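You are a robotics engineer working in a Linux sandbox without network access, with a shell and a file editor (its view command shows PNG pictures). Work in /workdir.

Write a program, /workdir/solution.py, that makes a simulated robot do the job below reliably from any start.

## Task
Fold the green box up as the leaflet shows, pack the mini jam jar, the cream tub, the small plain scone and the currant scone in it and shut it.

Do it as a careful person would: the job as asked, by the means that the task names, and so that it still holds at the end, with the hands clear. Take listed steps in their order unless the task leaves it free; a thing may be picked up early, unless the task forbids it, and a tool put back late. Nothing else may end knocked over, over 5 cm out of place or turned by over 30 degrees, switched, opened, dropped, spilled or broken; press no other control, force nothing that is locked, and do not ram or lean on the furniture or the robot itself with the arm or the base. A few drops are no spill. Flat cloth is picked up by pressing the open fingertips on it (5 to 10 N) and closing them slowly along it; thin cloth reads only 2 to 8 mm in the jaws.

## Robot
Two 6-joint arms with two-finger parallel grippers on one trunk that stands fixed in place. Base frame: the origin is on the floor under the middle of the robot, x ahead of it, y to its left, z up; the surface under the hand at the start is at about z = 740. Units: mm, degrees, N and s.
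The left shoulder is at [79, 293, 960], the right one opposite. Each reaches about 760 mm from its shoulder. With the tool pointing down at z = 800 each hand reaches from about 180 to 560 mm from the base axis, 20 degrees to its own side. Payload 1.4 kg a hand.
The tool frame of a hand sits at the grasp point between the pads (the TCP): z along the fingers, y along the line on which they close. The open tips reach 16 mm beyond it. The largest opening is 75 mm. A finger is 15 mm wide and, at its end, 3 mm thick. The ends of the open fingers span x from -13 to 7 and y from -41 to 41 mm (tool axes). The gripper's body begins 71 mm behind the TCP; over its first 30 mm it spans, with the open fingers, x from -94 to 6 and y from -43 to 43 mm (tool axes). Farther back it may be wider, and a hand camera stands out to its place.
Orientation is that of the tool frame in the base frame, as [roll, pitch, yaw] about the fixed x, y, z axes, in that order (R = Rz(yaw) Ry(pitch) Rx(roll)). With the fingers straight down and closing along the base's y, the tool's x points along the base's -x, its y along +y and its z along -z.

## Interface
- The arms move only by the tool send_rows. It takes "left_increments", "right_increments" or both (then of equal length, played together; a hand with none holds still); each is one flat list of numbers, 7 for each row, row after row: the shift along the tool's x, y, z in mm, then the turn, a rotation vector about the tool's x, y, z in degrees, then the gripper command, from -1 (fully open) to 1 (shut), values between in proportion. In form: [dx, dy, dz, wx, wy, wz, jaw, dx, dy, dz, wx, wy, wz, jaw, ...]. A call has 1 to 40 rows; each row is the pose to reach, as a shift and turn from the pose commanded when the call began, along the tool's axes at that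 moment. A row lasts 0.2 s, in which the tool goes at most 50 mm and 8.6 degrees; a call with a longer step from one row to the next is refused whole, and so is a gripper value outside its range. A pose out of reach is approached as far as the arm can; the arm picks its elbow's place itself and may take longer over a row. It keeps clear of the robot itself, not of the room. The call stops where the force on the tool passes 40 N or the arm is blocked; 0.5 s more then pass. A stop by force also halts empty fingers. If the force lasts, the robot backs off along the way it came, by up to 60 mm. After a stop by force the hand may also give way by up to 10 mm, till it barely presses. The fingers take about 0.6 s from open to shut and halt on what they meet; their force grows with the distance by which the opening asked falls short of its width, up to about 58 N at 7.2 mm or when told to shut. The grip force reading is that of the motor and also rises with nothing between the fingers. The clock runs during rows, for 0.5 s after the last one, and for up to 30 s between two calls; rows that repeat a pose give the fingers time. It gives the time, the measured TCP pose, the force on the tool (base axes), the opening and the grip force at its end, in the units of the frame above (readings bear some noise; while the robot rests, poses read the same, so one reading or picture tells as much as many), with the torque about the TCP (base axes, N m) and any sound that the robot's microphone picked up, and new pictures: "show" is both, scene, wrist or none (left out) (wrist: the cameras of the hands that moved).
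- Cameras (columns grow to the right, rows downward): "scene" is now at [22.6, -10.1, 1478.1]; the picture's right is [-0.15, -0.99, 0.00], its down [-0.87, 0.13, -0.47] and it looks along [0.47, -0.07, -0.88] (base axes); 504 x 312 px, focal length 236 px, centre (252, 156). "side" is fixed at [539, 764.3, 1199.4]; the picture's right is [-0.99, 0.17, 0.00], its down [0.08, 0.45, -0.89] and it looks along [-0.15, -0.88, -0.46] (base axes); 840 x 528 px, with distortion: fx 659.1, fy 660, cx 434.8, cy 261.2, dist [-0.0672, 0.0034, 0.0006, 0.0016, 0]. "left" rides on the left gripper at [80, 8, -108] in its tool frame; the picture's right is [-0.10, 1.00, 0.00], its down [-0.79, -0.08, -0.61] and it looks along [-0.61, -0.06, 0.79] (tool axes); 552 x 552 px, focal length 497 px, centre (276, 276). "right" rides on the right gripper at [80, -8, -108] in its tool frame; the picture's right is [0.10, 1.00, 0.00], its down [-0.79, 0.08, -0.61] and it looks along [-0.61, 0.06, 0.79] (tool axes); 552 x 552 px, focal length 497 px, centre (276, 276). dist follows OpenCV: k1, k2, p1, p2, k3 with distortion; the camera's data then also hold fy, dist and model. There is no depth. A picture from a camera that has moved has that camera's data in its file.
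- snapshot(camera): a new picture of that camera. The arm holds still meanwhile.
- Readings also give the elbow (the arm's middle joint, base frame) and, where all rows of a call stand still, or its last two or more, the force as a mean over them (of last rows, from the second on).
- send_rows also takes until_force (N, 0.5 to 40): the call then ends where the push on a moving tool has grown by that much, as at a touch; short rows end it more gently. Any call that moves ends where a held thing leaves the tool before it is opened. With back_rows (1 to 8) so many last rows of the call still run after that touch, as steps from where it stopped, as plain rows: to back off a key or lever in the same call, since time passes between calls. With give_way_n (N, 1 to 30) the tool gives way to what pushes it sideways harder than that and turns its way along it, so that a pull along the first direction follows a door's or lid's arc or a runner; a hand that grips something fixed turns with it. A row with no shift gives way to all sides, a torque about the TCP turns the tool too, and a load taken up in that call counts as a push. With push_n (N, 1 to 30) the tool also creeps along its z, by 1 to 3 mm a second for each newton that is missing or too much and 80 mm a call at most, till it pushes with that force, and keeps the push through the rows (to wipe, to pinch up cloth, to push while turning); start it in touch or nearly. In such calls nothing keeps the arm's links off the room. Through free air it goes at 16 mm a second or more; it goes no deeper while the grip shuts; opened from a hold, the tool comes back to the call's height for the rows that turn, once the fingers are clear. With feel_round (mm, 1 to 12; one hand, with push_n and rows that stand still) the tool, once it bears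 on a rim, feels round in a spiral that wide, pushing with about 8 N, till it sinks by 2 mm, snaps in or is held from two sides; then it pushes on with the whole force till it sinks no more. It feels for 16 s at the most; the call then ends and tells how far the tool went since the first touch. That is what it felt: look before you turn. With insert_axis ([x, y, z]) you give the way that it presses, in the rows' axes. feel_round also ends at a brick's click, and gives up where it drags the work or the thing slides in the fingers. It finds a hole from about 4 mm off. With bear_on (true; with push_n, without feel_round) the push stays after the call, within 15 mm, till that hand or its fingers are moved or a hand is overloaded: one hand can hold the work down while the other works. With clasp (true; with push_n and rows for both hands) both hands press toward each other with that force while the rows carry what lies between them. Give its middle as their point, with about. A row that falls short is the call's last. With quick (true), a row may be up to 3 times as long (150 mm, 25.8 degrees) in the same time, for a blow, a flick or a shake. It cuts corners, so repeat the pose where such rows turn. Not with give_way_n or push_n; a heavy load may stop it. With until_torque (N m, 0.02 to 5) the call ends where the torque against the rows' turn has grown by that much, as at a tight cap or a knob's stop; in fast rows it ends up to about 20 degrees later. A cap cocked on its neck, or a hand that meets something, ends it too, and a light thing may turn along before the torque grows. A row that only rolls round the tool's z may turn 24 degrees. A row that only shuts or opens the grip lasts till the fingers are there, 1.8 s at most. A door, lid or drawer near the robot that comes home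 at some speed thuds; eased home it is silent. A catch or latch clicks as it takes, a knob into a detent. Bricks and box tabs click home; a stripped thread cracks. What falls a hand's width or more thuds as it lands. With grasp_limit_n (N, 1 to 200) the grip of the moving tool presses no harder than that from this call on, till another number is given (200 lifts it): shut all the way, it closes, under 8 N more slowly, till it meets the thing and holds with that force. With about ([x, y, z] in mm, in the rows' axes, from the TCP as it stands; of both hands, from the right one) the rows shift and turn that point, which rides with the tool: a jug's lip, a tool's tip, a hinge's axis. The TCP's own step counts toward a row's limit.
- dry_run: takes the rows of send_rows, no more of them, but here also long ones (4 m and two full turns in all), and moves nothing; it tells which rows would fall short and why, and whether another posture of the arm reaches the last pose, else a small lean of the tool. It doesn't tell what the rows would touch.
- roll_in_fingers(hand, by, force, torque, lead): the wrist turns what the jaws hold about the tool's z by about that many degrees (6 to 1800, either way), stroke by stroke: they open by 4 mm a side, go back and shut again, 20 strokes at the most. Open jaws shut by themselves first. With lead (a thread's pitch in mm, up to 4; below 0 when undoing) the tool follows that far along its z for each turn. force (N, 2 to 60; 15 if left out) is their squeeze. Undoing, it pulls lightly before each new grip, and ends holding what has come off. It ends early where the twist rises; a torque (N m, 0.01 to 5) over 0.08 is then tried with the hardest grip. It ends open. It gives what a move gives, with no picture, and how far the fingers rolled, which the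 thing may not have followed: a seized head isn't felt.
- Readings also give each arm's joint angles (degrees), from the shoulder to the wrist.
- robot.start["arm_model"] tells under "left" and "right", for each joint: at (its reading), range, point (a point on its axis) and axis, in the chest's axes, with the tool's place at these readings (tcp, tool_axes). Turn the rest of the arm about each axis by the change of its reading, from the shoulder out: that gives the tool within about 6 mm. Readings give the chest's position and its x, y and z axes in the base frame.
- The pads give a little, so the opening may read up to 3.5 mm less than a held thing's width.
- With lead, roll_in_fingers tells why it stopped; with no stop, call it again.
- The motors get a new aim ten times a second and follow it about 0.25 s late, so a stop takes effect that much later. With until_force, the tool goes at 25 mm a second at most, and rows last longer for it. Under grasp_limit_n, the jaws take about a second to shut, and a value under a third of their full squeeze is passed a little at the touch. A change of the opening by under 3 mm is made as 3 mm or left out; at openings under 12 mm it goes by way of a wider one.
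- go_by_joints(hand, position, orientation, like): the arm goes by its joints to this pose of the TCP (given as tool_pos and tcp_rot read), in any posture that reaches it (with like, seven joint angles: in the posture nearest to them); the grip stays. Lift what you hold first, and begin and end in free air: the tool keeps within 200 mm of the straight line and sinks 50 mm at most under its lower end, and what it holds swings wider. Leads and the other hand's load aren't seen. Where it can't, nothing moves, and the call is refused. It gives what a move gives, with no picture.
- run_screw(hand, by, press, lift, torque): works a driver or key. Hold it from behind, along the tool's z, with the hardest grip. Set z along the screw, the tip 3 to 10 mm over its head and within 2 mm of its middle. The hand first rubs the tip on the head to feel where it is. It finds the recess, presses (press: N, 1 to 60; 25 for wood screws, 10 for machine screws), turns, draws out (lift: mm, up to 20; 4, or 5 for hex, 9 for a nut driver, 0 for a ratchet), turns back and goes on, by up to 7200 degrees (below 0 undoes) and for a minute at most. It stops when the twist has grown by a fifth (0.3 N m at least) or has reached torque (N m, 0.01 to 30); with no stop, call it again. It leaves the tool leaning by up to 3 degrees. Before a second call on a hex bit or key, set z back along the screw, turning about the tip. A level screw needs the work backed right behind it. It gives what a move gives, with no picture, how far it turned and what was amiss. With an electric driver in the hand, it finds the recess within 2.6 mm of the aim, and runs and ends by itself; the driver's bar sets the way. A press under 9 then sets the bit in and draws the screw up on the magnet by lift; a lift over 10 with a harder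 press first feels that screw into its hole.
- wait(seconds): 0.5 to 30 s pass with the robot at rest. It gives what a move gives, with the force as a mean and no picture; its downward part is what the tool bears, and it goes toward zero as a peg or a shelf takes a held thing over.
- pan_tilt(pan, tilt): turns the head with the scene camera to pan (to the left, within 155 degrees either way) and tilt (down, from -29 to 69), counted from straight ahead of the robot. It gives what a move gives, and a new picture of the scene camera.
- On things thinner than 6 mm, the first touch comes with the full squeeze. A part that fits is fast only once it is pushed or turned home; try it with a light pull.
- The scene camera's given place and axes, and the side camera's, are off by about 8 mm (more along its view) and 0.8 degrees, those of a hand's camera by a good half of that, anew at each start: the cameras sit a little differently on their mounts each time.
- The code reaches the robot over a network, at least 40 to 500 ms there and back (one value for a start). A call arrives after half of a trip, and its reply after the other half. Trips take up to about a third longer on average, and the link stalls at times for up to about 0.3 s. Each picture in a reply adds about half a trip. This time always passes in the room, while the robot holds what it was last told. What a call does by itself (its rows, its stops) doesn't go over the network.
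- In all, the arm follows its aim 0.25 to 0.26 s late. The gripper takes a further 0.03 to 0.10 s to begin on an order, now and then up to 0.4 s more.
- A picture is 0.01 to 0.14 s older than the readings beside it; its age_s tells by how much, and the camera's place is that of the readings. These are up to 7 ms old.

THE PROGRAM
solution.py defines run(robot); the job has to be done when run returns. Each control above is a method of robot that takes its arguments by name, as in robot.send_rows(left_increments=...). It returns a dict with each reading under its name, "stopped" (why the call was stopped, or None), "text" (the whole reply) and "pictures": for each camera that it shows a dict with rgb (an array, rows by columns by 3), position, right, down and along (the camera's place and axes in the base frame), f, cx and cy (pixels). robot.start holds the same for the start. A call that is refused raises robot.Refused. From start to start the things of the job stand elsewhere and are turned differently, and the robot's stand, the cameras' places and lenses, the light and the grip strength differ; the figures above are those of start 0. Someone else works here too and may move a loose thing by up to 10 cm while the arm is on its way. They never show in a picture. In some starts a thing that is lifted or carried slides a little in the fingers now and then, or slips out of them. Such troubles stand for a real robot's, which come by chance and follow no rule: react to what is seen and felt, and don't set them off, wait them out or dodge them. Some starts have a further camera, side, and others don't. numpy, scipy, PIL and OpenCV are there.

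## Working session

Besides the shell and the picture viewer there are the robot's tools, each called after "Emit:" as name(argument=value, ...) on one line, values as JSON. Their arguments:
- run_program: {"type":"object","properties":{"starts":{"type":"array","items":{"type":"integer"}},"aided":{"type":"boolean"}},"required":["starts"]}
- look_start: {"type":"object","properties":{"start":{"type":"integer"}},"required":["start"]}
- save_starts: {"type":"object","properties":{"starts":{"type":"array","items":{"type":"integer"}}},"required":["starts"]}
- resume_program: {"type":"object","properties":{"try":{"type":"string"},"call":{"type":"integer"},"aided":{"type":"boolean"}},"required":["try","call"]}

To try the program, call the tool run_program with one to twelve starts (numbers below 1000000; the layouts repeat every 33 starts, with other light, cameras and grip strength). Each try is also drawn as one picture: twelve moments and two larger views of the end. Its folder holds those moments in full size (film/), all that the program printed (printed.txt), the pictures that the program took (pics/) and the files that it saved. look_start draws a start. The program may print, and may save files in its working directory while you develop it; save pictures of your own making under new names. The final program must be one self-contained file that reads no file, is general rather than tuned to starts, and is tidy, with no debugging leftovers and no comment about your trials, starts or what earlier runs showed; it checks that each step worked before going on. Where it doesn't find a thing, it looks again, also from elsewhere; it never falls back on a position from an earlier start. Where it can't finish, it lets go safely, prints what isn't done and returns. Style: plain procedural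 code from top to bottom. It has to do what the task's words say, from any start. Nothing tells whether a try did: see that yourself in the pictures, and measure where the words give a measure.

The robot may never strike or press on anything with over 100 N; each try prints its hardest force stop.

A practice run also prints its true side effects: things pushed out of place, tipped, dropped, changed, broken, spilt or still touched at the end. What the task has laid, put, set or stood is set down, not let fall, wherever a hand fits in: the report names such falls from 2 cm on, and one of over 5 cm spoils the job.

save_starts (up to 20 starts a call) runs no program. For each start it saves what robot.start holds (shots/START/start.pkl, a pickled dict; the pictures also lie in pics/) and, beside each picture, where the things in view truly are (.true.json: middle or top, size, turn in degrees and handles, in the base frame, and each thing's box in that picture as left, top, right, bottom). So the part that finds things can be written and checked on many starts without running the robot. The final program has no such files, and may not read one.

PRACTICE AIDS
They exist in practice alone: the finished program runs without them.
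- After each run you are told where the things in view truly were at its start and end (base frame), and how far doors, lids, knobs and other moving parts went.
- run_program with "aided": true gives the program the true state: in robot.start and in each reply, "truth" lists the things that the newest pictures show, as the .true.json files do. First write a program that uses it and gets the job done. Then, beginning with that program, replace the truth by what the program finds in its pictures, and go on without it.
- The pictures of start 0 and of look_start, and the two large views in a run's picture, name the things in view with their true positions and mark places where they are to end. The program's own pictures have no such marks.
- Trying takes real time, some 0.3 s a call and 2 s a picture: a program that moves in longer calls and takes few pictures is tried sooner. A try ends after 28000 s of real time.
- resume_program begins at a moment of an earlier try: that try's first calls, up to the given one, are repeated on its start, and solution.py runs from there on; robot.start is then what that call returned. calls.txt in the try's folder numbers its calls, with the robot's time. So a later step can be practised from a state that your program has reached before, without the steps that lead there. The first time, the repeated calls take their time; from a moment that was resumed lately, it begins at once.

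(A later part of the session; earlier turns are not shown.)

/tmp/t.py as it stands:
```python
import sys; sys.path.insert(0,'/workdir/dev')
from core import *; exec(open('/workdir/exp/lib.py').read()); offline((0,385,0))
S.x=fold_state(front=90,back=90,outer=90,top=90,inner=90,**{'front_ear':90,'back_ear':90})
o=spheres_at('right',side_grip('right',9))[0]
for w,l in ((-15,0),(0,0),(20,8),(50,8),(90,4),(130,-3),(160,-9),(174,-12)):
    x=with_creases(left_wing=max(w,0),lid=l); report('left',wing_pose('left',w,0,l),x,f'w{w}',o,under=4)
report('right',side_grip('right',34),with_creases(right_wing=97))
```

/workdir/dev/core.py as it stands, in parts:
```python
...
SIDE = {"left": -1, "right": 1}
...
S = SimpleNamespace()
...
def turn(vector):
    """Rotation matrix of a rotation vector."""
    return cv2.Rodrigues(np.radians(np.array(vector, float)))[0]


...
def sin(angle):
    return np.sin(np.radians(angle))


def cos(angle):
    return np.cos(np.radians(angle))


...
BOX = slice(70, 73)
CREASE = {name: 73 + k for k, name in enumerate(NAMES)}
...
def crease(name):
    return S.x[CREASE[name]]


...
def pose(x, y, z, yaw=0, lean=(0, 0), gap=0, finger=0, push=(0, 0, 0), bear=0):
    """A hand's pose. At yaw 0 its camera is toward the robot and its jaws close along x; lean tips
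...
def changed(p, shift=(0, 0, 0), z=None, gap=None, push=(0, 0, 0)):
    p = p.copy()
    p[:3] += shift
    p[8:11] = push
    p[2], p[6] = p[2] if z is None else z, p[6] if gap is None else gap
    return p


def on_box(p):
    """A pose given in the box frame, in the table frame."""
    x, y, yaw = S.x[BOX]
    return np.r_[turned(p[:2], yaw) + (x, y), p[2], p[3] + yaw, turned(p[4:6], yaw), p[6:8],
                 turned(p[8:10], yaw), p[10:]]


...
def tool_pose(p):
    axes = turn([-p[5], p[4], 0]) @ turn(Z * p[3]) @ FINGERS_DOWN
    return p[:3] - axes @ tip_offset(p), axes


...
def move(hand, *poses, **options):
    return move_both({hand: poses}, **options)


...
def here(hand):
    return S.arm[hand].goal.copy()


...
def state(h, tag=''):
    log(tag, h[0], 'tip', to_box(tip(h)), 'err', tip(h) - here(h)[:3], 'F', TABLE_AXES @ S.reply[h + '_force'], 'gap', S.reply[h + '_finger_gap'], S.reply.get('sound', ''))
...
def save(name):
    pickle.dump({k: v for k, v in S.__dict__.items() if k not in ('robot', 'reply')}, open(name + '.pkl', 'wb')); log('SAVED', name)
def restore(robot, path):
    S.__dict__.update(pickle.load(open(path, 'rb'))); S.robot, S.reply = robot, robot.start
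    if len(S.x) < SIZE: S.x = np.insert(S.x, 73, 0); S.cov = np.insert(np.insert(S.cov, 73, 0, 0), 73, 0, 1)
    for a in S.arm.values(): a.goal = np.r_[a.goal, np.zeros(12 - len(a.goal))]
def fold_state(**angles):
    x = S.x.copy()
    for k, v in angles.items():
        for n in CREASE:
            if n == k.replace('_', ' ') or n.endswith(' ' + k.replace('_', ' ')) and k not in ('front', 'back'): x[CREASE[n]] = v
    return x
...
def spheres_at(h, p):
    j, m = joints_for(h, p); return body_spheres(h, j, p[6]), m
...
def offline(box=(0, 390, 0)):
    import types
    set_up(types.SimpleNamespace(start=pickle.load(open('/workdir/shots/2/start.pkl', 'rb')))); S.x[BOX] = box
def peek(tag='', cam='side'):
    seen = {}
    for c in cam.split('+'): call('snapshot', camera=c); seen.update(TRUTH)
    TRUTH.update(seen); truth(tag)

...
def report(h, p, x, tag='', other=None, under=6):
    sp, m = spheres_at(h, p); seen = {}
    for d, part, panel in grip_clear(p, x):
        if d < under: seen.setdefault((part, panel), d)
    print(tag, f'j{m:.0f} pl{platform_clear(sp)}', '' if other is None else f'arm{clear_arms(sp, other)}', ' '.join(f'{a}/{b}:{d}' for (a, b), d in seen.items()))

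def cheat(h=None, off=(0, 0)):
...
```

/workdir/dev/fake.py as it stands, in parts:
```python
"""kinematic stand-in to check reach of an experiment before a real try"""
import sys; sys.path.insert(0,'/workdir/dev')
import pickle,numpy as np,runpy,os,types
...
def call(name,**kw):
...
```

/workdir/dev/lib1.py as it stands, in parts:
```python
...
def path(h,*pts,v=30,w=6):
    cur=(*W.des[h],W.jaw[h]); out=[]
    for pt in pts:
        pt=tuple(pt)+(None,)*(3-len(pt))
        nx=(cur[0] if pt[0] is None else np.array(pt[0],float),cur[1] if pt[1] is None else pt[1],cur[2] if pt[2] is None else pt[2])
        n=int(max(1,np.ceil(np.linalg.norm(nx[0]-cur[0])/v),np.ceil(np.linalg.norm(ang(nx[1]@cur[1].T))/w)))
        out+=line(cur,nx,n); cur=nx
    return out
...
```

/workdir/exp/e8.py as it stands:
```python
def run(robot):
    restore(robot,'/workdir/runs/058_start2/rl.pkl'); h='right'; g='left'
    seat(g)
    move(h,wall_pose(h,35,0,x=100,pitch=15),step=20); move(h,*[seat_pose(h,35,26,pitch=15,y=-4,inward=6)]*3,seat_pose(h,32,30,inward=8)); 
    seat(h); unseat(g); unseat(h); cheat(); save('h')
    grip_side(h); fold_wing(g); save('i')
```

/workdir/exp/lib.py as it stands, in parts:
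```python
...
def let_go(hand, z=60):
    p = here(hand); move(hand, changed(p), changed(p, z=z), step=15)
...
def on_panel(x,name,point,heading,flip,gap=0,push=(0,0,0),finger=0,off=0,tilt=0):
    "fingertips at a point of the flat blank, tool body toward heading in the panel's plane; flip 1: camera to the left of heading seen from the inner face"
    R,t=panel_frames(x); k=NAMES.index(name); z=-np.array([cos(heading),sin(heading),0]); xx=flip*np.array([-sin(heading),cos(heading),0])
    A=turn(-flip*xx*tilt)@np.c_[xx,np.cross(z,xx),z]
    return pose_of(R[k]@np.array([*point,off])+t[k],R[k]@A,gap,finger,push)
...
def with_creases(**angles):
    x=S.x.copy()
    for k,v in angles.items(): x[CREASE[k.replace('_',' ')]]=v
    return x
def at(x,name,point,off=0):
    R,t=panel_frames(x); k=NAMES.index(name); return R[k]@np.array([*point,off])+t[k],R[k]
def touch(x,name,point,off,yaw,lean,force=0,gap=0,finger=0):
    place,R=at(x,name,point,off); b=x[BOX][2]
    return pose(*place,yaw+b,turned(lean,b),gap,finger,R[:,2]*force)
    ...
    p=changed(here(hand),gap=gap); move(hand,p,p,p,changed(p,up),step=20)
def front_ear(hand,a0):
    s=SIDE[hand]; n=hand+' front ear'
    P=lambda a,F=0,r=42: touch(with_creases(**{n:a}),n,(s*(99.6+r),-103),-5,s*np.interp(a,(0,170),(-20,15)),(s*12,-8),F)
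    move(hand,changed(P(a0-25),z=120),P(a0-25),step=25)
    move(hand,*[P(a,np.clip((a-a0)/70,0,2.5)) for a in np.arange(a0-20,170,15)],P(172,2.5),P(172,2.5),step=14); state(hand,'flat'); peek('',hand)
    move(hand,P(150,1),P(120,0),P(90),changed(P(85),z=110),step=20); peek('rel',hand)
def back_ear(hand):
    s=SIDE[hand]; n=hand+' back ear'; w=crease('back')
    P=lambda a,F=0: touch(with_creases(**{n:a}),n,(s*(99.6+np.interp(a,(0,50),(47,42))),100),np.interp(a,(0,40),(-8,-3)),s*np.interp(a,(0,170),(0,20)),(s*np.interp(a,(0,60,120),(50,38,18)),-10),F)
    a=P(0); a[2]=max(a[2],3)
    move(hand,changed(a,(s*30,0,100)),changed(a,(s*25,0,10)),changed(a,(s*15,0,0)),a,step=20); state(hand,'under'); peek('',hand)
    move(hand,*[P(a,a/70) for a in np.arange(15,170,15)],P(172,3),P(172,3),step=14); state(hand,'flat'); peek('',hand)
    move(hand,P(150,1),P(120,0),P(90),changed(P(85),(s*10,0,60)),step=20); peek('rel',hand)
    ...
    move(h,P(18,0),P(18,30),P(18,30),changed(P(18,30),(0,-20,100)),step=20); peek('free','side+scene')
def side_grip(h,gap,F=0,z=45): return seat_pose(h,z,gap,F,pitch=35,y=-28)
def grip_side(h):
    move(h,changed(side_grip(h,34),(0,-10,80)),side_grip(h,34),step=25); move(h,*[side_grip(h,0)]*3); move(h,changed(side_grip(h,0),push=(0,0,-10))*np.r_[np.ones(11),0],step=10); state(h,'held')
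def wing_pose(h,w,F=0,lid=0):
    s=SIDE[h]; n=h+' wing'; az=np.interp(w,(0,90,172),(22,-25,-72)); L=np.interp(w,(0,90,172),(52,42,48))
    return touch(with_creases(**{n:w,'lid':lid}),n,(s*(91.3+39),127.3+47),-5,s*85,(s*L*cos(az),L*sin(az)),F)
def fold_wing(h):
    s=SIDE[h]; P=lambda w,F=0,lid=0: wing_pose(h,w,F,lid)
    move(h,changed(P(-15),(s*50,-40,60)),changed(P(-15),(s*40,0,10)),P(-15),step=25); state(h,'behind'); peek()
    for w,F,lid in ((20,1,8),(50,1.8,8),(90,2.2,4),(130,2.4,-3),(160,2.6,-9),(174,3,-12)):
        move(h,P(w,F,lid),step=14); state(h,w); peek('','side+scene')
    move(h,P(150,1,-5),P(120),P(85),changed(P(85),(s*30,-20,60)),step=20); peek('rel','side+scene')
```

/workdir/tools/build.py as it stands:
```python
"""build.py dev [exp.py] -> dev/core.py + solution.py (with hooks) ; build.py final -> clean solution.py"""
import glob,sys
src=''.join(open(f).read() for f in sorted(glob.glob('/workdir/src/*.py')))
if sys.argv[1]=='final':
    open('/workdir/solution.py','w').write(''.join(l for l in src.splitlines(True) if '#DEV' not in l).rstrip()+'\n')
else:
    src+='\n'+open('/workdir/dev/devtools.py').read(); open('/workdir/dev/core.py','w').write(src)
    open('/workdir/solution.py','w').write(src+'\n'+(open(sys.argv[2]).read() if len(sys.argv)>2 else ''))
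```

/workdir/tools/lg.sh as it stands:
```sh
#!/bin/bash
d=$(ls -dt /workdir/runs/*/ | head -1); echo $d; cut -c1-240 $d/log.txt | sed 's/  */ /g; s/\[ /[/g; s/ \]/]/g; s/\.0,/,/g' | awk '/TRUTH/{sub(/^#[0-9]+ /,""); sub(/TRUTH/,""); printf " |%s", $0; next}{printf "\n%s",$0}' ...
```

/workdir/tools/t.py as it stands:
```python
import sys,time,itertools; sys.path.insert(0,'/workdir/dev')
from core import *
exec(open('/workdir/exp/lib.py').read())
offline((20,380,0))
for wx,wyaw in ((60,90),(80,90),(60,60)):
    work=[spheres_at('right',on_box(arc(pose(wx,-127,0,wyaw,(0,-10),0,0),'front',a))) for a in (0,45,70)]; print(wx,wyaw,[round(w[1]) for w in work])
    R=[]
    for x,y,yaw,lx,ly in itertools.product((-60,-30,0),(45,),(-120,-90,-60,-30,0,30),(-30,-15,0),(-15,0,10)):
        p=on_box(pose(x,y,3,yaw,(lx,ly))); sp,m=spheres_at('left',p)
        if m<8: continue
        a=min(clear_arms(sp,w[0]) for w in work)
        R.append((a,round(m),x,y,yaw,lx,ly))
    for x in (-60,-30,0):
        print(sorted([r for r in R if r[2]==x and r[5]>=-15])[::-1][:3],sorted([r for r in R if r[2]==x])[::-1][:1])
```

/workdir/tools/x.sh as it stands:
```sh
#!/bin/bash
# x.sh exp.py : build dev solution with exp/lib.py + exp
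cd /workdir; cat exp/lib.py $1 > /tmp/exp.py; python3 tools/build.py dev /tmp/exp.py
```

```bash
cd /workdir; sed -i 's/az=np.interp(w,(0,90,172),(22,-25,-72)); L=np.interp(w,(0,90,172),(52,42,48))/az=np.interp(w,(0,90,172),(14,-20,-68)); L=np.interp(w,(0,90,172),(52,54,48))/; s/pitch=35,y=-28/pitch=30,y=-28/; s/changed(P(-15),(s\*50,-40,60)),changed(P(-15),(s\*40,0,10)),P(-15)/changed(P(-12),(s*50,-50,40)),changed(P(-12),(s*35,0,0)),P(-12)/' exp/lib.py; tools/x.sh exp/e8.py; python3 dev/fake.py; python3 /tmp/t.py
```

```text
PLATFORM 361 [49, 14]
PLATFORM 362 [236, 14]
PLATFORM 364 [227, 14]
PLATFORM 367 [196, 14]
PLATFORM 370 [179, 14]
PLATFORM 373 [174, 14]
PLATFORM 376 [173, 14]
PLATFORM 379 [176, 14]
PLATFORM 382 [172, 14]
fake ok 384
w-15 j19 pl230 arm179 
w0 j21 pl235 arm176 tip/lWi:0 finger/lWi:2
w20 j36 pl245 arm166 tip/lWi:1
w50 j37 pl211 arm147 tip/lWi:0 finger/lWi:3
w90 j41 pl183 arm114 tip/lWi:0 finger/lWi:3
w130 j37 pl171 arm64 tip/lWi:0
w160 j45 pl168 arm36 tip/lWi:1
w174 j50 pl172 arm30 tip/lWi:2
 j46 pl35  plate/rWi:-3 root/rWi:0
```

Emit:
resume_program(try="058_start2", call=324, aided=true)

```text
start 2: the program ran to its end; ended at 605 s after 54 calls; force stops 0; side effects: tea box right side is still touched; tea box right inner is still touched; picture: runs/060_start2/film.png
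truly, at the start (base frame, mm): green box middle [388.0, -44.0, 742.0], turned -90.0 degrees; mini jam jar middle [568.0, -282.0, 761.0], turned -25.0 degrees; green box inside top [392.0, -44.0, 743.0], turned -90.0 degrees; cream tub middle [515.0, -431.0, 757.0], turned -10.0 degrees; small plain scone middle [658.0, 192.0, 758.0], turned 87.0 degrees; currant scone middle [363.0, 282.0, 758.0], turned 44.0 degrees; green box right front ear middle [295.0, -171.0, 742.0], turned to -0.0 degrees (shut 90.0, open 0.0); green box left front ear middle [295.0, 84.0, 742.0], turned to -0.0 degrees (shut 90.0, open 0.0); green box right outer wall middle [389.0, -180.0, 742.0], turned to 0.0 degrees (shut 90.0, open 0.0); green box right wall top middle [389.0, -216.0, 742.0], turned to -0.0 degrees (shut 90.0, open 0.0); green box right inner wall middle [389.0, -252.0, 742.0], turned to -0.0 degrees (shut 90.0, open 0.0); green box front wall middle [294.0, -44.0, 742.0], turned to -0.0 degrees (shut 90.0, open 0.0); green box left outer wall middle [388.0, 93.0, 742.0], turned to 0.0 degrees (shut 90.0, open 0.0); green box right back ear middle [482.0, -171.0, 742.0], turned to -0.0 degrees (shut 90.0, open 0.0); green box left wall top middle [388.0, 129.0, 742.0], turned to -0.0 degrees (shut 90.0, open 0.0); green box left inner wall middle [388.0, 165.0, 742.0], turned to -0.0 degrees (shut 90.0, open 0.0)
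truly, at the end (base frame, mm): green box middle [385.0, -5.0, 742.0], turned -85.0 degrees; mini jam jar middle [579.0, -227.0, 761.0], turned -31.0 degrees; green box inside top [389.0, -4.0, 743.0], turned -85.0 degrees; cream tub middle [515.0, -431.0, 757.0], turned -10.0 degrees; small plain scone middle [658.0, 192.0, 758.0], turned 87.0 degrees; currant scone middle [554.0, 257.0, 758.0], turned 42.0 degrees; green box right front ear middle [360.0, -107.0, 773.0], turned to 89.9 degrees (shut 90.0, open 0.0); green box right wall top middle [394.0, -104.0, 808.0], turned to 81.8 degrees (shut 90.0, open 0.0); green box right inner wall middle [394.0, -101.0, 776.0], turned to 98.5 degrees (shut 90.0, open 0.0); green box right outer wall middle [394.0, -107.0, 775.0], turned to 90.3 degrees (shut 90.0, open 0.0); green box left lid wing middle [423.0, 116.0, 868.0], turned to 11.0 degrees (shut 90.0, open 0.0); green box front wall middle [323.0, -10.0, 774.0], turned to 89.7 degrees (shut 90.0, open 0.0); green box right lid wing middle [449.0, -116.0, 868.0], turned to 0.3 degrees (shut 90.0, open 0.0); green box left wall top middle [375.0, 95.0, 808.0], turned to 83.4 degrees (shut 90.0, open 0.0); green box back wall middle [445.0, 1.0, 775.0], turned to 91.1 degrees (shut 90.0, open 0.0); green box lid middle [438.0, 0.0, 868.0], turned to 4.6 degrees (shut 90.0, open 0.0)
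truly, parts that move: green box right front ear turns from 90 (shut) to 0 (open) degrees: -0 at the start, -0 to 90 on the way, 89.9 at the end; green box left front ear turns from 90 (shut) to 0 (open) degrees: -0 at the start, -0 to 91.5 on the way, 89.6 at the end; green box right outer wall turns from 90 (shut) to 0 (open) degrees: 0 at the start, 0 to 90.4 on the way, 90.3 at the end; green box right wall top turns from 90 (shut) to 0 (open) degrees: -0 at the start, -0 to 89.6 on the way, 81.8 at the end; green box right inner wall turns from 90 (shut) to 0 (open) degrees: -0 at the start, -0 to 112.6 on the way, 98.5 at the end; green box front wall turns from 90 (shut) to 0 (open) degrees: -0 at the start, -0 to 89.7 on the way, 89.7 at the end; green box left outer wall turns from 90 (shut) to 0 (open) degrees: 0 at the start, 0 to 90 on the way, 89.7 at the end; green box right back ear turns from 90 (shut) to 0 (open) degrees: -0 at the start, -0 to -0 on the way, -0 at the end
```

```bash
cd /workdir; tools/lg.sh
```

```text
/workdir/runs/060_start2/
#325 deep l tip [-86.8 18.7 20.4] err [0.8 -1.2 3.4] F [0.8 -0.8 4.1] gap 35.6 
#326 pinch l tip [-98.6 20.3 20.3] err [0.9 0.3 3.3] F [3.5 1.5 0.9] gap 8.5  | Fr=90 lBaEa=90 lFrEa=90 lIn=112 lOu=90 lTo=68 rFrEa=90 rIn=111 rOu=90 rTo=69 (-6, 382, 741, 3, 0)
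#328 light l tip [-98.6 20.3 20.3] err [0.9 0.3 3.3] F [0.2 0. 0.1] gap 9.2 
#328 M [60. 150. 20.] grip 10.3
#329 12 l tip [-100.2 20.2 13.5] err [-0.7 0.2 -0.5] F [0.6 0.5 10.5] gap 9.4  | Fr=90 lBaEa=90 lFrEa=90 lIn=107 lOu=90 lTo=73 rFrEa=90 rIn=111 rOu=90 rTo=69 (-6, 382, 741, 3, 0)
#331 17 l tip [-101.2 19.5 12.5] err [-1.7 -0.6 -1.5] F [0.2 0.4 16.4] gap 9.4  | Fr=90 lBaEa=90 lFrEa=90 lIn=103 lOu=90 lTo=77 rFrEa=90 rIn=111 rOu=90 rTo=69 (-6, 382, 741, 3, 0)
#333 EXTRA {'heard': 'click, click'}
#333 TEXT heard: click, click
#333 21 l tip [-103. 19. 11.6] err [-3.4 -1.3 -2.4] F [-0.2 -0.5 20.3] gap 9.4  | Fr=90 lBaEa=90 lFrEa=90 lIn=100 lOu=90 lTo=80 rFrEa=90 rIn=111 rOu=90 rTo=69 (-6, 382, 741, 3, 0)
#338 deep r tip [87.3 20.7 19.6] err [-0.3 0.7 2.6] F [-1.1 -0.8 2.4] gap 34.7 
#339 pinch r tip [97.9 21.8 18.4] err [-1.7 1.7 1.4] F [-5. 2.9 0.2] gap 8.5  | Fr=90 lBaEa=90 lFrEa=90 lIn=100 lOu=90 lTo=81 rFrEa=90 rIn=113 rOu=90 rTo=67 (-7, 383, 742, 4, 0)
#341 light r tip [97.8 21.8 18.8] err [-1.8 1.7 1.8] F [-3.2 2.2 -0.5] gap 9.2 
#341 M [-20. -200. -160.] grip 10.2
#342 EXTRA {'heard': 'click, click'}
#342 TEXT heard: click, click
#342 12 r tip [98.3 21.2 13.7] err [-1.3 1.1 -0.3] F [-0.9 -1.6 11.1] gap 9.5  | Ba=88 lBaEa=90 lFrEa=90 lIn=100 lOu=90 lTo=81 rFrEa=90 rIn=100 rOu=90 rTo=81 (-7, 383, 742, 4, 0) |free  lBaEa=90 lFrEa=90 lIn=99 lOu=90 lTo=80 rFrEa=90 rIn=100 rOu=90 rTo=81 (-7, 383, 742, 4, 0) |free  lFrEa=90 lIn=99 lOu=90 lTo=80 rFrEa=90 rIn=99 rOu=90 rTo=81 (-6, 383, 741, 4, 0) |cheat  lFrEa=90 lIn=99 lOu=90 lTo=80 rFrEa=90 rIn=99 rOu=90 rTo=81 (-6, 383, 741, 4, 0)
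#352 SAVED h
#355 held r tip [98.6 -30.2 44.4] err [-0.7 -2.3 -0.6] F [1.1 -0.2 10.8] gap 8.6 
#356 behind l tip [-130. 85. 111.9] err [-1.7 0.6 -0.9] F [-2. 5.6 -0.4] gap 0.0  | Fr=90 lBaEa=90 lIn=99 lOu=90 lTo=80 rFrEa=90 rIn=99 rOu=90 rTo=81 (-4, 382, 742, 5, 0)
#358 20 l tip [-129.5 61.2 113.9] err [-0.2 5.1 0.4] F [-1.9 6.8 -0.7] gap 0.0  | Fr=90 lBaEa=90 lIn=99 lWi=10 lOu=90 lTo=80 rFrEa=90 rIn=99 rOu=90 rTo=81 (-4, 382, 743, 5, 1)
#361 50 l tip [-122.8 50. 116.9] err [-3.4 11.7 4.3] F [-3.3 6.8 0.] gap 0.0  | Fr=90 lBaEa=90 lIn=99 lWi=17 lOu=90 lTo=80 rFrEa=90 rIn=99 rOu=90 rTo=81 (-4, 381, 743, 6, 1)
#364 90 l tip [-101. 48.3 126.8] err [-6. 18.9 12.1] F [-6. 5.1 1.2] gap 0.0  | Fr=90 lBaEa=90 lIn=99 lWi=25 lOu=90 lTo=80 rFrEa=90 rIn=99 rOu=90 rTo=82 (-4, 381, 743, 6, 1)
#367 130 l tip [-82.8 81.7 156.2] err [-15.5 39.7 38.] F [-13.3 -2.6 5.8] gap 0.0  | Fr=90 lBaEa=90 lWi=28 lTo=81 Li=14 rFrEa=90 rIn=96 rOu=90 rTo=84 (4, 391, 747, 2, 3)
#370 160 l tip [-81.6 113.7 182.5] err [-28.8 50.8 65.5] F [-15.3 -2.4 9.5] gap 0.0  | Fr=90 lBaEa=90 lWi=12 lTo=81 Li=6 rFrEa=90 rIn=91 rOu=90 rTo=89 (9, 398, 754, -2, 7)
#373 174 l tip [-83.2 128.2 188.9] err [-34. 53.7 74.2] F [-15.6 -1. 11.4] gap 0.0  | Fr=90 lWi=12 lTo=81 Li=1 rFrEa=90 rIn=91 rOu=90 rTo=90 Tu=5 (11, 402, 755, -3, 7) |rel  Ba=91 Fr=90 lWi=11 lTo=83 Li=5 rFrEa=90 rIn=98 rOu=90 rTo=82 (5, 385, 742, 5, 0)
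#378 SAVED i
```

```bash
cd /workdir
ls runs/060_start2/pics | grep side.png | tail -9; d=runs/060_start2/pics; python3 - <<'E'
import cv2,glob,numpy as np
f=sorted(glob.glob('/workdir/runs/060_start2/pics/*side.png'))[-8:-2]
ims=[cv2.resize(cv2.imread(x)[130:400,300:600],None,fx=1.7,fy=1.7,interpolation=cv2.INTER_CUBIC) for x in f]
ims=[np.clip((i/255.)**0.65*255,0,255).astype(np.uint8) for i in ims]
cv2.imwrite('/workdir/view/m.png',np.vstack([np.hstack(ims[:3]),np.hstack(ims[3:])]))
E
```

```text
418_side.png
424_side.png
426_side.png
429_side.png
432_side.png
435_side.png
438_side.png
441_side.png
444_side.png
```

View /workdir/view/m.png

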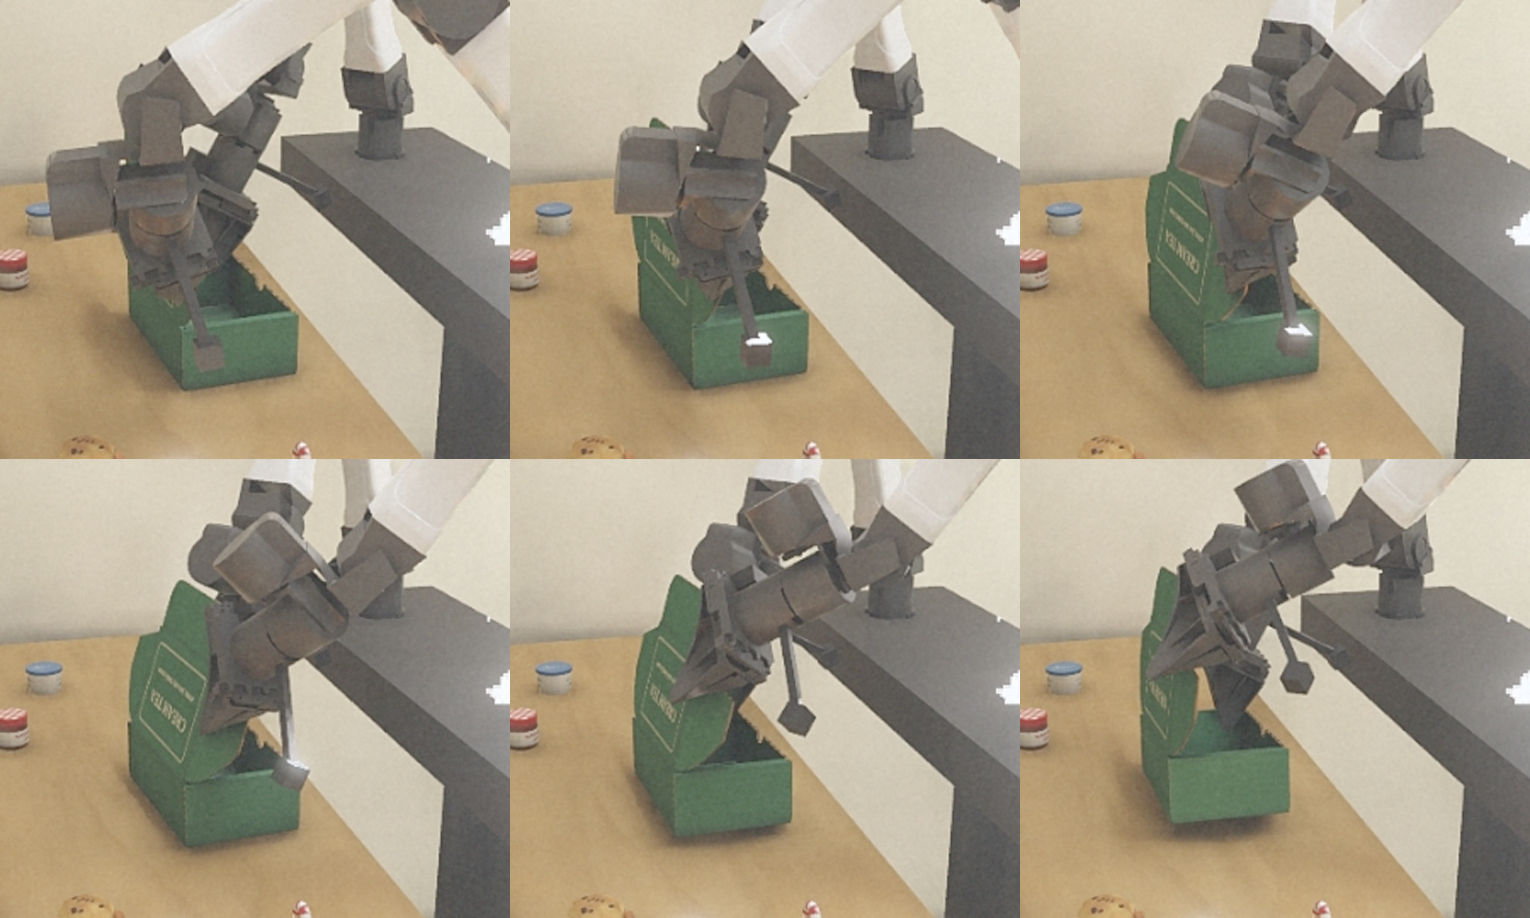

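```bash
cd /workdir
python3 - <<'E'
s=open('/workdir/exp/lib.py').read()
s=s[:s.index("def wing_pose")]+'''def wing_pose(h,w,F=0,lid=0):
    s=SIDE[h]; n=h+' wing'; az=np.interp(w,(0,90,172),(16,-20,-68)); L=np.interp(w,(0,90,172),(54,54,48))
    return touch(with_creases(**{n:w,'lid':lid}),n,(s*(91.3+43),127.3+62),-5,s*85,(s*L*cos(az),L*sin(az)),F)
def fold_wing(h):
    s=SIDE[h]; P=lambda w,F=0: wing_pose(h,w,F,crease('lid'))
    move(h,changed(P(-14),(s*50,-50,30)),changed(P(-14),(s*35,0,0)),P(-14),step=25); state(h,'behind'); peek()
    for w,F in ((20,1),(50,1.8),(90,2.2),(130,2.4),(160,2.6),(174,3)):
        move(h,P(w,F),step=14); state(h,w); peek('','side+scene')
    move(h,P(150,1),P(120),P(85),changed(P(85),(s*40,-20,20)),step=20); peek('rel','side+scene')
def tuck_grip(h,t,lid,gap=0,F=0,head=30):
    s=SIDE[h]; x=with_creases(tuck=t,lid=lid); p=on_panel(x,'tuck',(s*55,247.5+32),90-s*(90-head),-s,gap)
    way=at(x,'lid',(s*55,127.3))[0]-p[:3]; return changed(p,push=way/np.linalg.norm(way)*F)
def grip_tuck(h):
    p=tuck_grip(h,crease('tuck'),crease('lid'),50); back=-tool_pose(p)[1][:,2]
    move(h,changed(p,back*60+(0,-20,0)),changed(p,back*50),p,step=25); move(h,*[changed(p,gap=0)]*4); state(h,'tuck')
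    move(h,tuck_grip(h,0,-3,0,5),step=10); S.x[CREASE['tuck']]=0; S.x[CREASE['lid']]=-3; state(h,'held')
def drop_tuck(h,t=0,lid=-3,gap=40):
    p=tuck_grip(h,t,lid,gap); move(h,changed(p,gap=0),p,p,changed(p,-55*tool_pose(p)[1][:,2]),step=20)
'''
open('/workdir/exp/lib.py','w').write(s)
E
cat > exp/e8.py <<'E'
def run(robot):
    restore(robot,'/workdir/runs/060_start2/h.pkl'); h='right'; g='left'
    S.x[CREASE['back']]=89
    move(h,on_box(pose(190,-30,200,60,(40,0),50)),step=35)
    grip_tuck(h); fold_wing(g); save('i')
    grip_tuck(g); drop_tuck(h); move(h,changed(here(h),(60,-50,-40)),step=30); fold_wing(h); save('j')
    for t,l,F in ((15,-12,5),(40,-20,5),(70,-20,5),(98,-20,5)):
        move(g,tuck_grip(g,t,l,0,F),step=12); state(g,t); peek('','side+scene')
    move(g,tuck_grip(g,75,-15,0,2),step=12); drop_tuck(g,52,-10,30); peek('rel','side+scene'); save('k')
E
tools/x.sh exp/e8.py; python3 dev/fake.py
cat > /tmp/t.py <<'E'
import sys; sys.path.insert(0,'/workdir/dev')
from core import *; exec(open('/workdir/exp/lib.py').read()); offline((0,385,0))
S.x=fold_state(front=90,back=90,outer=90,top=90,inner=90,**{'front_ear':90,'back_ear':90})
o=spheres_at('right',tuck_grip('right',0,-3))[0]
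for w in (-14,0,20,50,90,130,160,174):
    x=with_creases(left_wing=max(w,0),lid=-3); report('left',wing_pose('left',w,0,-3),x,f'w{w}',o,under=4)
for t,l in ((0,0),(15,-12),(40,-20),(70,-20),(98,-20),(110,-25)):
    report('left',tuck_grip('left',t,l,3),with_creases(left_wing=97,tuck=t,lid=l),f't{t}')
E
python3 /tmp/t.py
```

```text
w-14 j9 pl224 arm181 
w0 j11 pl229 arm182 tip/lWi:0 finger/lWi:3
w20 j30 pl251 arm184 tip/lWi:1 finger/lWi:3
w50 j36 pl223 arm177 tip/lWi:-1 finger/lWi:2
w90 j43 pl190 arm155 tip/lWi:0
w130 j38 pl174 arm113 tip/lWi:0
w160 j46 pl174 arm76 tip/lWi:1
w174 j51 pl176 arm60 tip/lWi:1
t0 j32 pl272  finger/Tu:0 tip/Tu:0
t15 j32 pl267  finger/Tu:0 tip/Tu:0
t40 j37 pl279  finger/Tu:0 tip/Tu:0
t70 j40 pl202  finger/Tu:0 tip/Tu:0
t98 j12 pl105  finger/Tu:0 tip/Tu:0 finger/lWi:2 root/lWi:5 tip/lWi:5
t110 j0 pl91  finger/lWi:-6 finger/Tu:0 tip/Tu:0 root/lWi:1 tip/lWi:5Traceback (most recent call last):
  File "/workdir/dev/fake.py", line 21, in <module>
    g['run'](types.SimpleNamespace(start=st)); print('fake ok',S.calls)
    ~~~~~~~~^^^^^^^^^^^^^^^^^^^^^^^^^^^^^^^^^
  File "/workdir/solution.py", line 967, in run
    grip_tuck(g); drop_tuck(h); move(h,changed(here(h),(60,-50,-40)),step=30); fold_wing(h); save('j')
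                                                                               ~~~~~~~~~^^^
  File "/workdir/solution.py", line 949, in fold_wing
    move(h,changed(P(-14),(s*50,-50,30)),changed(P(-14),(s*35,0,0)),P(-14),step=25); state(h,'behind'); peek()
    ~~~~^^^^^^^^^^^^^^^^^^^^^^^^^^^^^^^^^^^^^^^^^^^^^^^^^^^^^^^^^^^^^^^^^^^^^^^^^^^
  File "/workdir/solution.py", line 409, in move
    return move_both({hand: poses}, **options)
  File "/workdir/solution.py", line 386, in move_both
    plans = {hand: plan_rows(hand, poses, step, spin) for hand, poses in paths.items()}
                   ~~~~~~~~~^^^^^^^^^^^^^^^^^^^^^^^^^
  File "/workdir/solution.py", line 372, in plan_rows
    raise Failed(f"the {hand} hand does not reach {p[:3].round()}")
<run_path>.Failed: the right hand does not reach [164. 421. 174.]
```

```bash
cd /workdir; sed -i 's/(16,-20,-68)); L=np.interp(w,(0,90,172),(54,54,48))/(7,-20,-68)); L=np.interp(w,(0,90,172),(54,54,48))/; s/changed(P(-14),(s\*50,-50,30)),changed(P(-14),(s\*35,0,0)),P(-14)/changed(P(-18),(s*60,-60,10)),changed(P(-18),(s*35,0,0)),P(-18)/' exp/lib.py; tools/x.sh exp/e8.py; python3 dev/fake.py; sed -i 's/for w in (-14/for w in (-18/' /tmp/t.py; python3 /tmp/t.py | head -4
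```

```text
fake ok 423
w-18 j28 pl242 arm182 
w0 j30 pl247 arm185 finger/lWi:-1 tip/lWi:-1
w20 j34 pl249 arm185 finger/lWi:0 tip/lWi:0
w50 j38 pl218 arm177 tip/lWi:-1 finger/lWi:0
```

Emit:
resume_program(try="060_start2", call=352, aided=true)

```text
start 2: the program ran to its end; ended at 661 s after 71 calls; force stops 0; side effects: none; picture: runs/061_start2/film.png
truly, at the start (base frame, mm): green box middle [388.0, -44.0, 742.0], turned -90.0 degrees; mini jam jar middle [568.0, -282.0, 761.0], turned -25.0 degrees; green box inside top [392.0, -44.0, 743.0], turned -90.0 degrees; cream tub middle [515.0, -431.0, 757.0], turned -10.0 degrees; small plain scone middle [658.0, 192.0, 758.0], turned 87.0 degrees; currant scone middle [363.0, 282.0, 758.0], turned 44.0 degrees; green box right front ear middle [295.0, -171.0, 742.0], turned to -0.0 degrees (shut 90.0, open 0.0); green box left front ear middle [295.0, 84.0, 742.0], turned to -0.0 degrees (shut 90.0, open 0.0); green box right outer wall middle [389.0, -180.0, 742.0], turned to 0.0 degrees (shut 90.0, open 0.0); green box right wall top middle [389.0, -216.0, 742.0], turned to -0.0 degrees (shut 90.0, open 0.0); green box right inner wall middle [389.0, -252.0, 742.0], turned to -0.0 degrees (shut 90.0, open 0.0); green box front wall middle [294.0, -44.0, 742.0], turned to -0.0 degrees (shut 90.0, open 0.0); green box left outer wall middle [388.0, 93.0, 742.0], turned to 0.0 degrees (shut 90.0, open 0.0); green box right back ear middle [482.0, -171.0, 742.0], turned to -0.0 degrees (shut 90.0, open 0.0); green box left wall top middle [388.0, 129.0, 742.0], turned to -0.0 degrees (shut 90.0, open 0.0); green box left inner wall middle [388.0, 165.0, 742.0], turned to -0.0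 degrees (shut 90.0, open 0.0)
truly, at the end (base frame, mm): green box middle [382.0, 9.0, 741.0], turned -91.0 degrees; mini jam jar middle [579.0, -227.0, 761.0], turned -31.0 degrees; green box inside top [386.0, 9.0, 743.0], turned -91.0 degrees; cream tub middle [515.0, -431.0, 757.0], turned -10.0 degrees; small plain scone middle [658.0, 192.0, 758.0], turned 87.0 degrees; currant scone middle [554.0, 257.0, 758.0], turned 42.0 degrees; green box right lid wing middle [418.0, -80.0, 868.0], turned to 99.0 degrees (shut 90.0, open 0.0); green box right wall top middle [380.0, -91.0, 808.0], turned to 80.7 degrees (shut 90.0, open 0.0); green box left lid wing middle [421.0, 97.0, 868.0], turned to 98.1 degrees (shut 90.0, open 0.0); green box tuck flap middle [424.0, 8.0, 948.0], turned to 44.1 degrees (shut 90.0, open 0.0); green box right outer wall middle [380.0, -95.0, 775.0], turned to 89.6 degrees (shut 90.0, open 0.0); green box right inner wall middle [381.0, -88.0, 776.0], turned to 98.6 degrees (shut 90.0, open 0.0); green box right front ear middle [346.0, -91.0, 773.0], turned to 89.6 degrees (shut 90.0, open 0.0); green box lid middle [444.0, 8.0, 867.0], turned to -0.2 degrees (shut 90.0, open 0.0); green box left wall top middle [384.0, 109.0, 808.0], turned to 80.1 degrees (shut 90.0, open 0.0); green box left inner wall middle [384.0, 105.0, 776.0], turned to 99.2 degrees (shut 90.0, open 0.0)
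truly, parts that move: green box right front ear turns from 90 (shut) to 0 (open) degrees: -0 at the start, -0 to 89.7 on the way, 89.6 at the end; green box left front ear turns from 90 (shut) to 0 (open) degrees: -0 at the start, -0 to 91.5 on the way, 89.6 at the end; green box right outer wall turns from 90 (shut) to 0 (open) degrees: 0 at the start, 0 to 90.1 on the way, 89.6 at the end; green box right wall top turns from 90 (shut) to 0 (open) degrees: -0 at the start, -0 to 80.9 on the way, 80.7 at the end; green box right inner wall turns from 90 (shut) to 0 (open) degrees: -0 at the start, -0 to 112.6 on the way, 98.6 at the end; green box front wall turns from 90 (shut) to 0 (open) degrees: -0 at the start, -0 to 89.7 on the way, 89.7 at the end; green box left outer wall turns from 90 (shut) to 0 (open) degrees: 0 at the start, 0 to 90 on the way, 89.7 at the end; green box right back ear turns from 90 (shut) to 0 (open) degrees: -0 at the start, -0 to -0 on the way, -0 at the end
```

```bash
cd /workdir; tools/lg.sh | sed -E 's/ (l|r)(BaEa|FrEa|In|Ou|To)=[0-9]+//g'
```

```text
/workdir/runs/061_start2/
#355 tuck r tip [55.3 65.6 219.3] err [0.3 -0.7 -0.1] F [1. 1.8 -0.2] gap 2.0 
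#356 held r tip [56. 73.8 217.7] err [0.9 0.6 -1.5] F [0.3 -5.1 4.5] gap 2.0 
#357 behind l tip [-130.9 83.2 125.] err [-0.2 -1.7 -2.9] F [-0.1 -2. -0.2] gap 0.0  | Ba=90 Tu=-1 (-5, 374, 744, 4, 2)
#359 20 l tip [-131.1 60.6 131.9] err [2.1 3.7 2.] F [-1.6 5.4 0.2] gap 0.0  | lWi=12 Li=-2 Tu=-2 (-4, 372, 742, 5, 0)
#362 50 l tip [-122.2 41.6 133.4] err [0.3 4.3 2.2] F [-2.2 6.3 -0.4] gap 0.0  | Ba=90 lWi=42 Li=-2 Tu=-2 (-3, 371, 742, 5, 0)
#365 90 l tip [-96.5 25.2 133.5] err [-0.3 1.1 1.4] F [-2.4 2.5 -0.9] gap 0.0  | Ba=90 lWi=92 Li=-2 Tu=-2 (-3, 372, 742, 5, 0)
#368 130 l tip [-66.6 28.8 131.1] err [1.1 -2.1 -0.5] F [-2. -2.4 1.7] gap 0.0  | Ba=90 lWi=133 Li=-2 Tu=-1 (-3, 373, 743, 5, 1)
#371 160 l tip [-46.8 53.2 137.8] err [5.4 6. 7.3] F [-3.7 -4.4 0.3] gap 0.0  | Ba=90 lWi=169 Li=-1 Tu=-1 (-3, 373, 743, 5, 2)
#374 174 l tip [-46.8 61.4 133.3] err [2. 4. 3.5] F [-3. -3.9 0.1] gap 0.0  | Ba=90 lWi=172 Li=1 (-4, 373, 746, 4, 4) |rel  lWi=98 (-4, 373, 746, 4, 4)
#379 SAVED i
#381 tuck l tip [-54.7 74.3 217.7] err [0.3 1. -1.4] F [-0.2 -1.1 -0.7] gap 2.2 
#382 held l tip [-55.8 74.6 216.3] err [-0.9 1.3 -2.9] F [0.8 -5.2 4.7] gap 2.0 
#385 behind r tip [130.1 84.4 126.1] err [-0.5 -0.6 -1.7] F [1.1 4.9 0.6] gap 0.0  | Ba=90 lWi=98 Li=-1 Tu=-2 (-3, 373, 743, 4, 2)
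#387 20 r tip [130.6 59.2 130.4] err [-2.9 2. 0.6] F [1.8 7.5 0.6] gap 0.0  | Ba=90 lWi=98 Li=-2 rWi=11 Tu=-3 (-4, 371, 742, 3, 0)
#390 50 r tip [124.2 42.3 132.] err [1. 5.1 0.7] F [2.5 4.3 0.3] gap 0.0  | Ba=90 lWi=98 Li=-2 rWi=35 Tu=-4 (-5, 369, 742, 3, 0)
#393 90 r tip [100. 29.4 133.8] err [3.3 5.5 1.6] F [3.3 4.3 -0.8] gap 0.0  | Ba=90 lWi=98 Li=-2 rWi=85 Tu=-4 (-5, 370, 742, 3, 0)
#396 130 r tip [63.8 32.7 136.7] err [-3.9 1.6 5.] F [1.6 -0.1 -0.7] gap 0.0  | Ba=90 Fr=90 lWi=98 Li=-2 rWi=141 Tu=-4 (-4, 371, 742, 3, 0)
#399 160 r tip [48.1 53.6 136.6] err [-4.9 5.6 6.1] F [2.4 -3.4 0.5] gap 0.0  | Ba=90 Fr=90 lWi=98 Li=-2 rWi=172 Tu=-3 (-4, 371, 742, 4, 1)
#402 174 r tip [47.8 61. 133.7] err [-1.4 3.3 3.9] F [-0.3 -1.5 -0.1] gap 0.0  | Ba=90 Fr=90 lWi=98 Li=2 rWi=172 (-4, 370, 748, 4, 6) |rel  lWi=98 rWi=99 (-3, 370, 746, 4, 4)
#407 SAVED j
#408 15 l tip [-55.9 79.6 215.1] err [-0.3 -9. -1.3] F [0.1 1.9 5.7] gap 2.0  | lWi=98 rWi=99 Tu=5 (-3, 370, 748, 4, 6)
#411 40 l tip [-56.5 89. 210.6] err [-1. -6.4 0.8] F [-0.6 2.4 6.2] gap 2.2  | Fr=90 lWi=98 Li=6 rWi=99 Tu=27 (-4, 372, 759, 4, 16)
#414 70 l tip [-55.8 78.4 198.9] err [-0.6 -3.3 -1.6] F [-0.4 0.4 3.2] gap 2.2  | lWi=98 Li=6 rWi=99 Tu=60 (-4, 372, 760, 4, 18)
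#417 98 l tip [-55.2 74.4 183.6] err [-0.2 -0.2 -3.1] F [0.1 0.6 7.1] gap 2.2  | lWi=98 Li=6 rWi=99 Tu=90 (-3, 371, 761, 4, 19) |rel  lWi=98 rWi=99 Tu=44 (-9, 382, 741, -1, 0)
#423 SAVED k
```

```bash
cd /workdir
cat >> exp/lib.py <<'E'
def strip_pose(h,z,F=0):
    s=SIDE[h]; return on_box(pose(s*99.5,-15,z,0,(s*27,-5),0,0,(0,0,-F)))
def steer_pose(h,lid,t,Ml=0,Mt=0,d=32,x0=0,off=-4):
    s=SIDE[h]; x=with_creases(lid=lid,tuck=t); u=(lid+t-44)/133
    p=touch(x,'tuck',(x0,247.5+d),off,s*10,(s*(25-12*u),-5-43*u))
    axis=turn(Z*x[BOX][2])@X; J=np.array([np.cross(axis,p[:3]-at(x,n,(x0,y))[0]) for n,y in (('lid',127.3),('tuck',247.5))])
    return changed(p,push=np.linalg.pinv(J)@(Ml,Mt))
E
cat > exp/e8.py <<'E'
def run(robot):
    restore(robot,'/workdir/runs/061_start2/k.pkl'); h='right'; g='left'
    cheat(); S.x[CREASE['back']]=90
    move(g,changed(strip_pose(g,150),(-60,-30,0)),strip_pose(g,90),strip_pose(g,74),step=25); move(g,strip_pose(g,68),strip_pose(g,69,8),strip_pose(g,69,18),step=8); state(g,'strip'); peek()
    P=lambda *a,**k: steer_pose(h,*a,**k)
    move(h,changed(P(0,44),(90,-20,10)),changed(P(0,44),(20,5,22)),P(0,44),step=25); state(h,'on'); peek()
    for a in ((6,60,50,110),(12,85,90,170),(25,105,130,180),(45,113,150,190),(57,113,150,190),(62,112,150,180),(68,109,150,170)):
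        move(h,P(*a),step=10); state(h,a[:2]); peek('','side+scene')
    p=here(h); move(h,changed(p),changed(p,(0,-30,10)),changed(p,(0,-30,70)),step=15); peek('left','side+scene'); save('l')
    T=lambda lid,F=0,off=-3: touch(with_creases(lid=lid),'lid',(0,127.3+100),off,10,(12,-10),F)
    move(h,T(66,0,-25),T(68),step=20)
    for a in ((78,3),(90,5),(90,10)):
        move(h,T(*a),step=10); state(h,a); peek('','side+scene')
    move(h,T(90),changed(T(90),(60,-20,90)),step=20); let_go(g,150); peek('free','side+scene'); call('wait',seconds=5); peek('free','side+scene'); save('m')
E
tools/x.sh exp/e8.py; python3 dev/fake.py
```

```text
PLATFORM 444 [62, 14]
PLATFORM 447 [62, 11]
fake ok 469
```

Emit:
resume_program(try="061_start2", call=423, aided=true)

```text
start 2: the program ran to its end; ended at 723 s after 48 calls; force stops 0; side effects: none; picture: runs/062_start2/film.png
truly, at the start (base frame, mm): green box middle [388.0, -44.0, 742.0], turned -90.0 degrees; mini jam jar middle [568.0, -282.0, 761.0], turned -25.0 degrees; green box inside top [392.0, -44.0, 743.0], turned -90.0 degrees; cream tub middle [515.0, -431.0, 757.0], turned -10.0 degrees; small plain scone middle [658.0, 192.0, 758.0], turned 87.0 degrees; currant scone middle [363.0, 282.0, 758.0], turned 44.0 degrees; green box right front ear middle [295.0, -171.0, 742.0], turned to -0.0 degrees (shut 90.0, open 0.0); green box left front ear middle [295.0, 84.0, 742.0], turned to -0.0 degrees (shut 90.0, open 0.0); green box right outer wall middle [389.0, -180.0, 742.0], turned to 0.0 degrees (shut 90.0, open 0.0); green box right wall top middle [389.0, -216.0, 742.0], turned to -0.0 degrees (shut 90.0, open 0.0); green box right inner wall middle [389.0, -252.0, 742.0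], turned to -0.0 degrees (shut 90.0, open 0.0); green box front wall middle [294.0, -44.0, 742.0], turned to -0.0 degrees (shut 90.0, open 0.0); green box left outer wall middle [388.0, 93.0, 742.0], turned to 0.0 degrees (shut 90.0, open 0.0); green box right back ear middle [482.0, -171.0, 742.0], turned to -0.0 degrees (shut 90.0, open 0.0); green box left wall top middle [388.0, 129.0, 742.0], turned to -0.0 degrees (shut 90.0, open 0.0); green box left inner wall middle [388.0, 165.0, 742.0], turned to -0.0 degrees (shut 90.0, open 0.0)
truly, at the end (base frame, mm): green box middle [384.0, 8.0, 741.0], turned -90.0 degrees; mini jam jar middle [579.0, -227.0, 761.0], turned -31.0 degrees; cream tub middle [515.0, -431.0, 757.0], turned -10.0 degrees; small plain scone middle [658.0, 192.0, 758.0], turned 87.0 degrees; currant scone middle [554.0, 257.0, 758.0], turned 42.0 degrees; green box tuck flap middle [320.0, 8.0, 872.0], turned to 47.5 degrees (shut 90.0, open 0.0); green box left lid wing middle [382.0, 97.0, 823.0], turned to 98.0 degrees (shut 90.0, open 0.0); green box left wall top middle [384.0, 108.0, 808.0], turned to 81.0 degrees (shut 90.0, open 0.0); green box right lid wing middle [382.0, -80.0, 823.0], turned to 98.8 degrees (shut 90.0, open 0.0); green box right wall top middle [384.0, -92.0, 808.0], turned to 80.8 degrees (shut 90.0, open 0.0); green box lid middle [397.0, 8.0, 843.0], turned to 54.1 degrees (shut 90.0, open 0.0); green box left inner wall middle [384.0, 104.0, 776.0], turned to 98.3 degrees (shut 90.0, open 0.0); green box left outer wall middle [384.0, 112.0, 775.0], turned to 89.7 degrees (shut 90.0, open 0.0); green box right front ear middle [350.0, -92.0, 773.0], turned to 89.6 degrees (shut 90.0, open 0.0); green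 box front wall middle [323.0, 8.0, 774.0], turned to 90.7 degrees (shut 90.0, open 0.0); green box right inner wall middle [384.0, -88.0, 776.0], turned to 98.5 degrees (shut 90.0, open 0.0)
truly, parts that move: green box right front ear turns from 90 (shut) to 0 (open) degrees: -0 at the start, -0 to 89.6 on the way, 89.6 at the end; green box left front ear turns from 90 (shut) to 0 (open) degrees: -0 at the start, -0 to -0 on the way, -0 at the end; green box right outer wall turns from 90 (shut) to 0 (open) degrees: 0 at the start, 0 to 89.7 on the way, 89.7 at the end; green box right wall top turns from 90 (shut) to 0 (open) degrees: -0 at the start, -0 to 80.8 on the way, 80.8 at the end; green box right inner wall turns from 90 (shut) to 0 (open) degrees: -0 at the start, -0 to 98.6 on the way, 98.5 at the end; green box front wall turns from 90 (shut) to 0 (open) degrees: -0 at the start, -0 to 91.2 on the way, 90.7 at the end; green box left outer wall turns from 90 (shut) to 0 (open) degrees: 0 at the start, 0 to 90.4 on the way, 89.7 at the end; green box right back ear turns from 90 (shut) to 0 (open) degrees: -0 at the start, -0 to -0 on the way, -0 at the end
```

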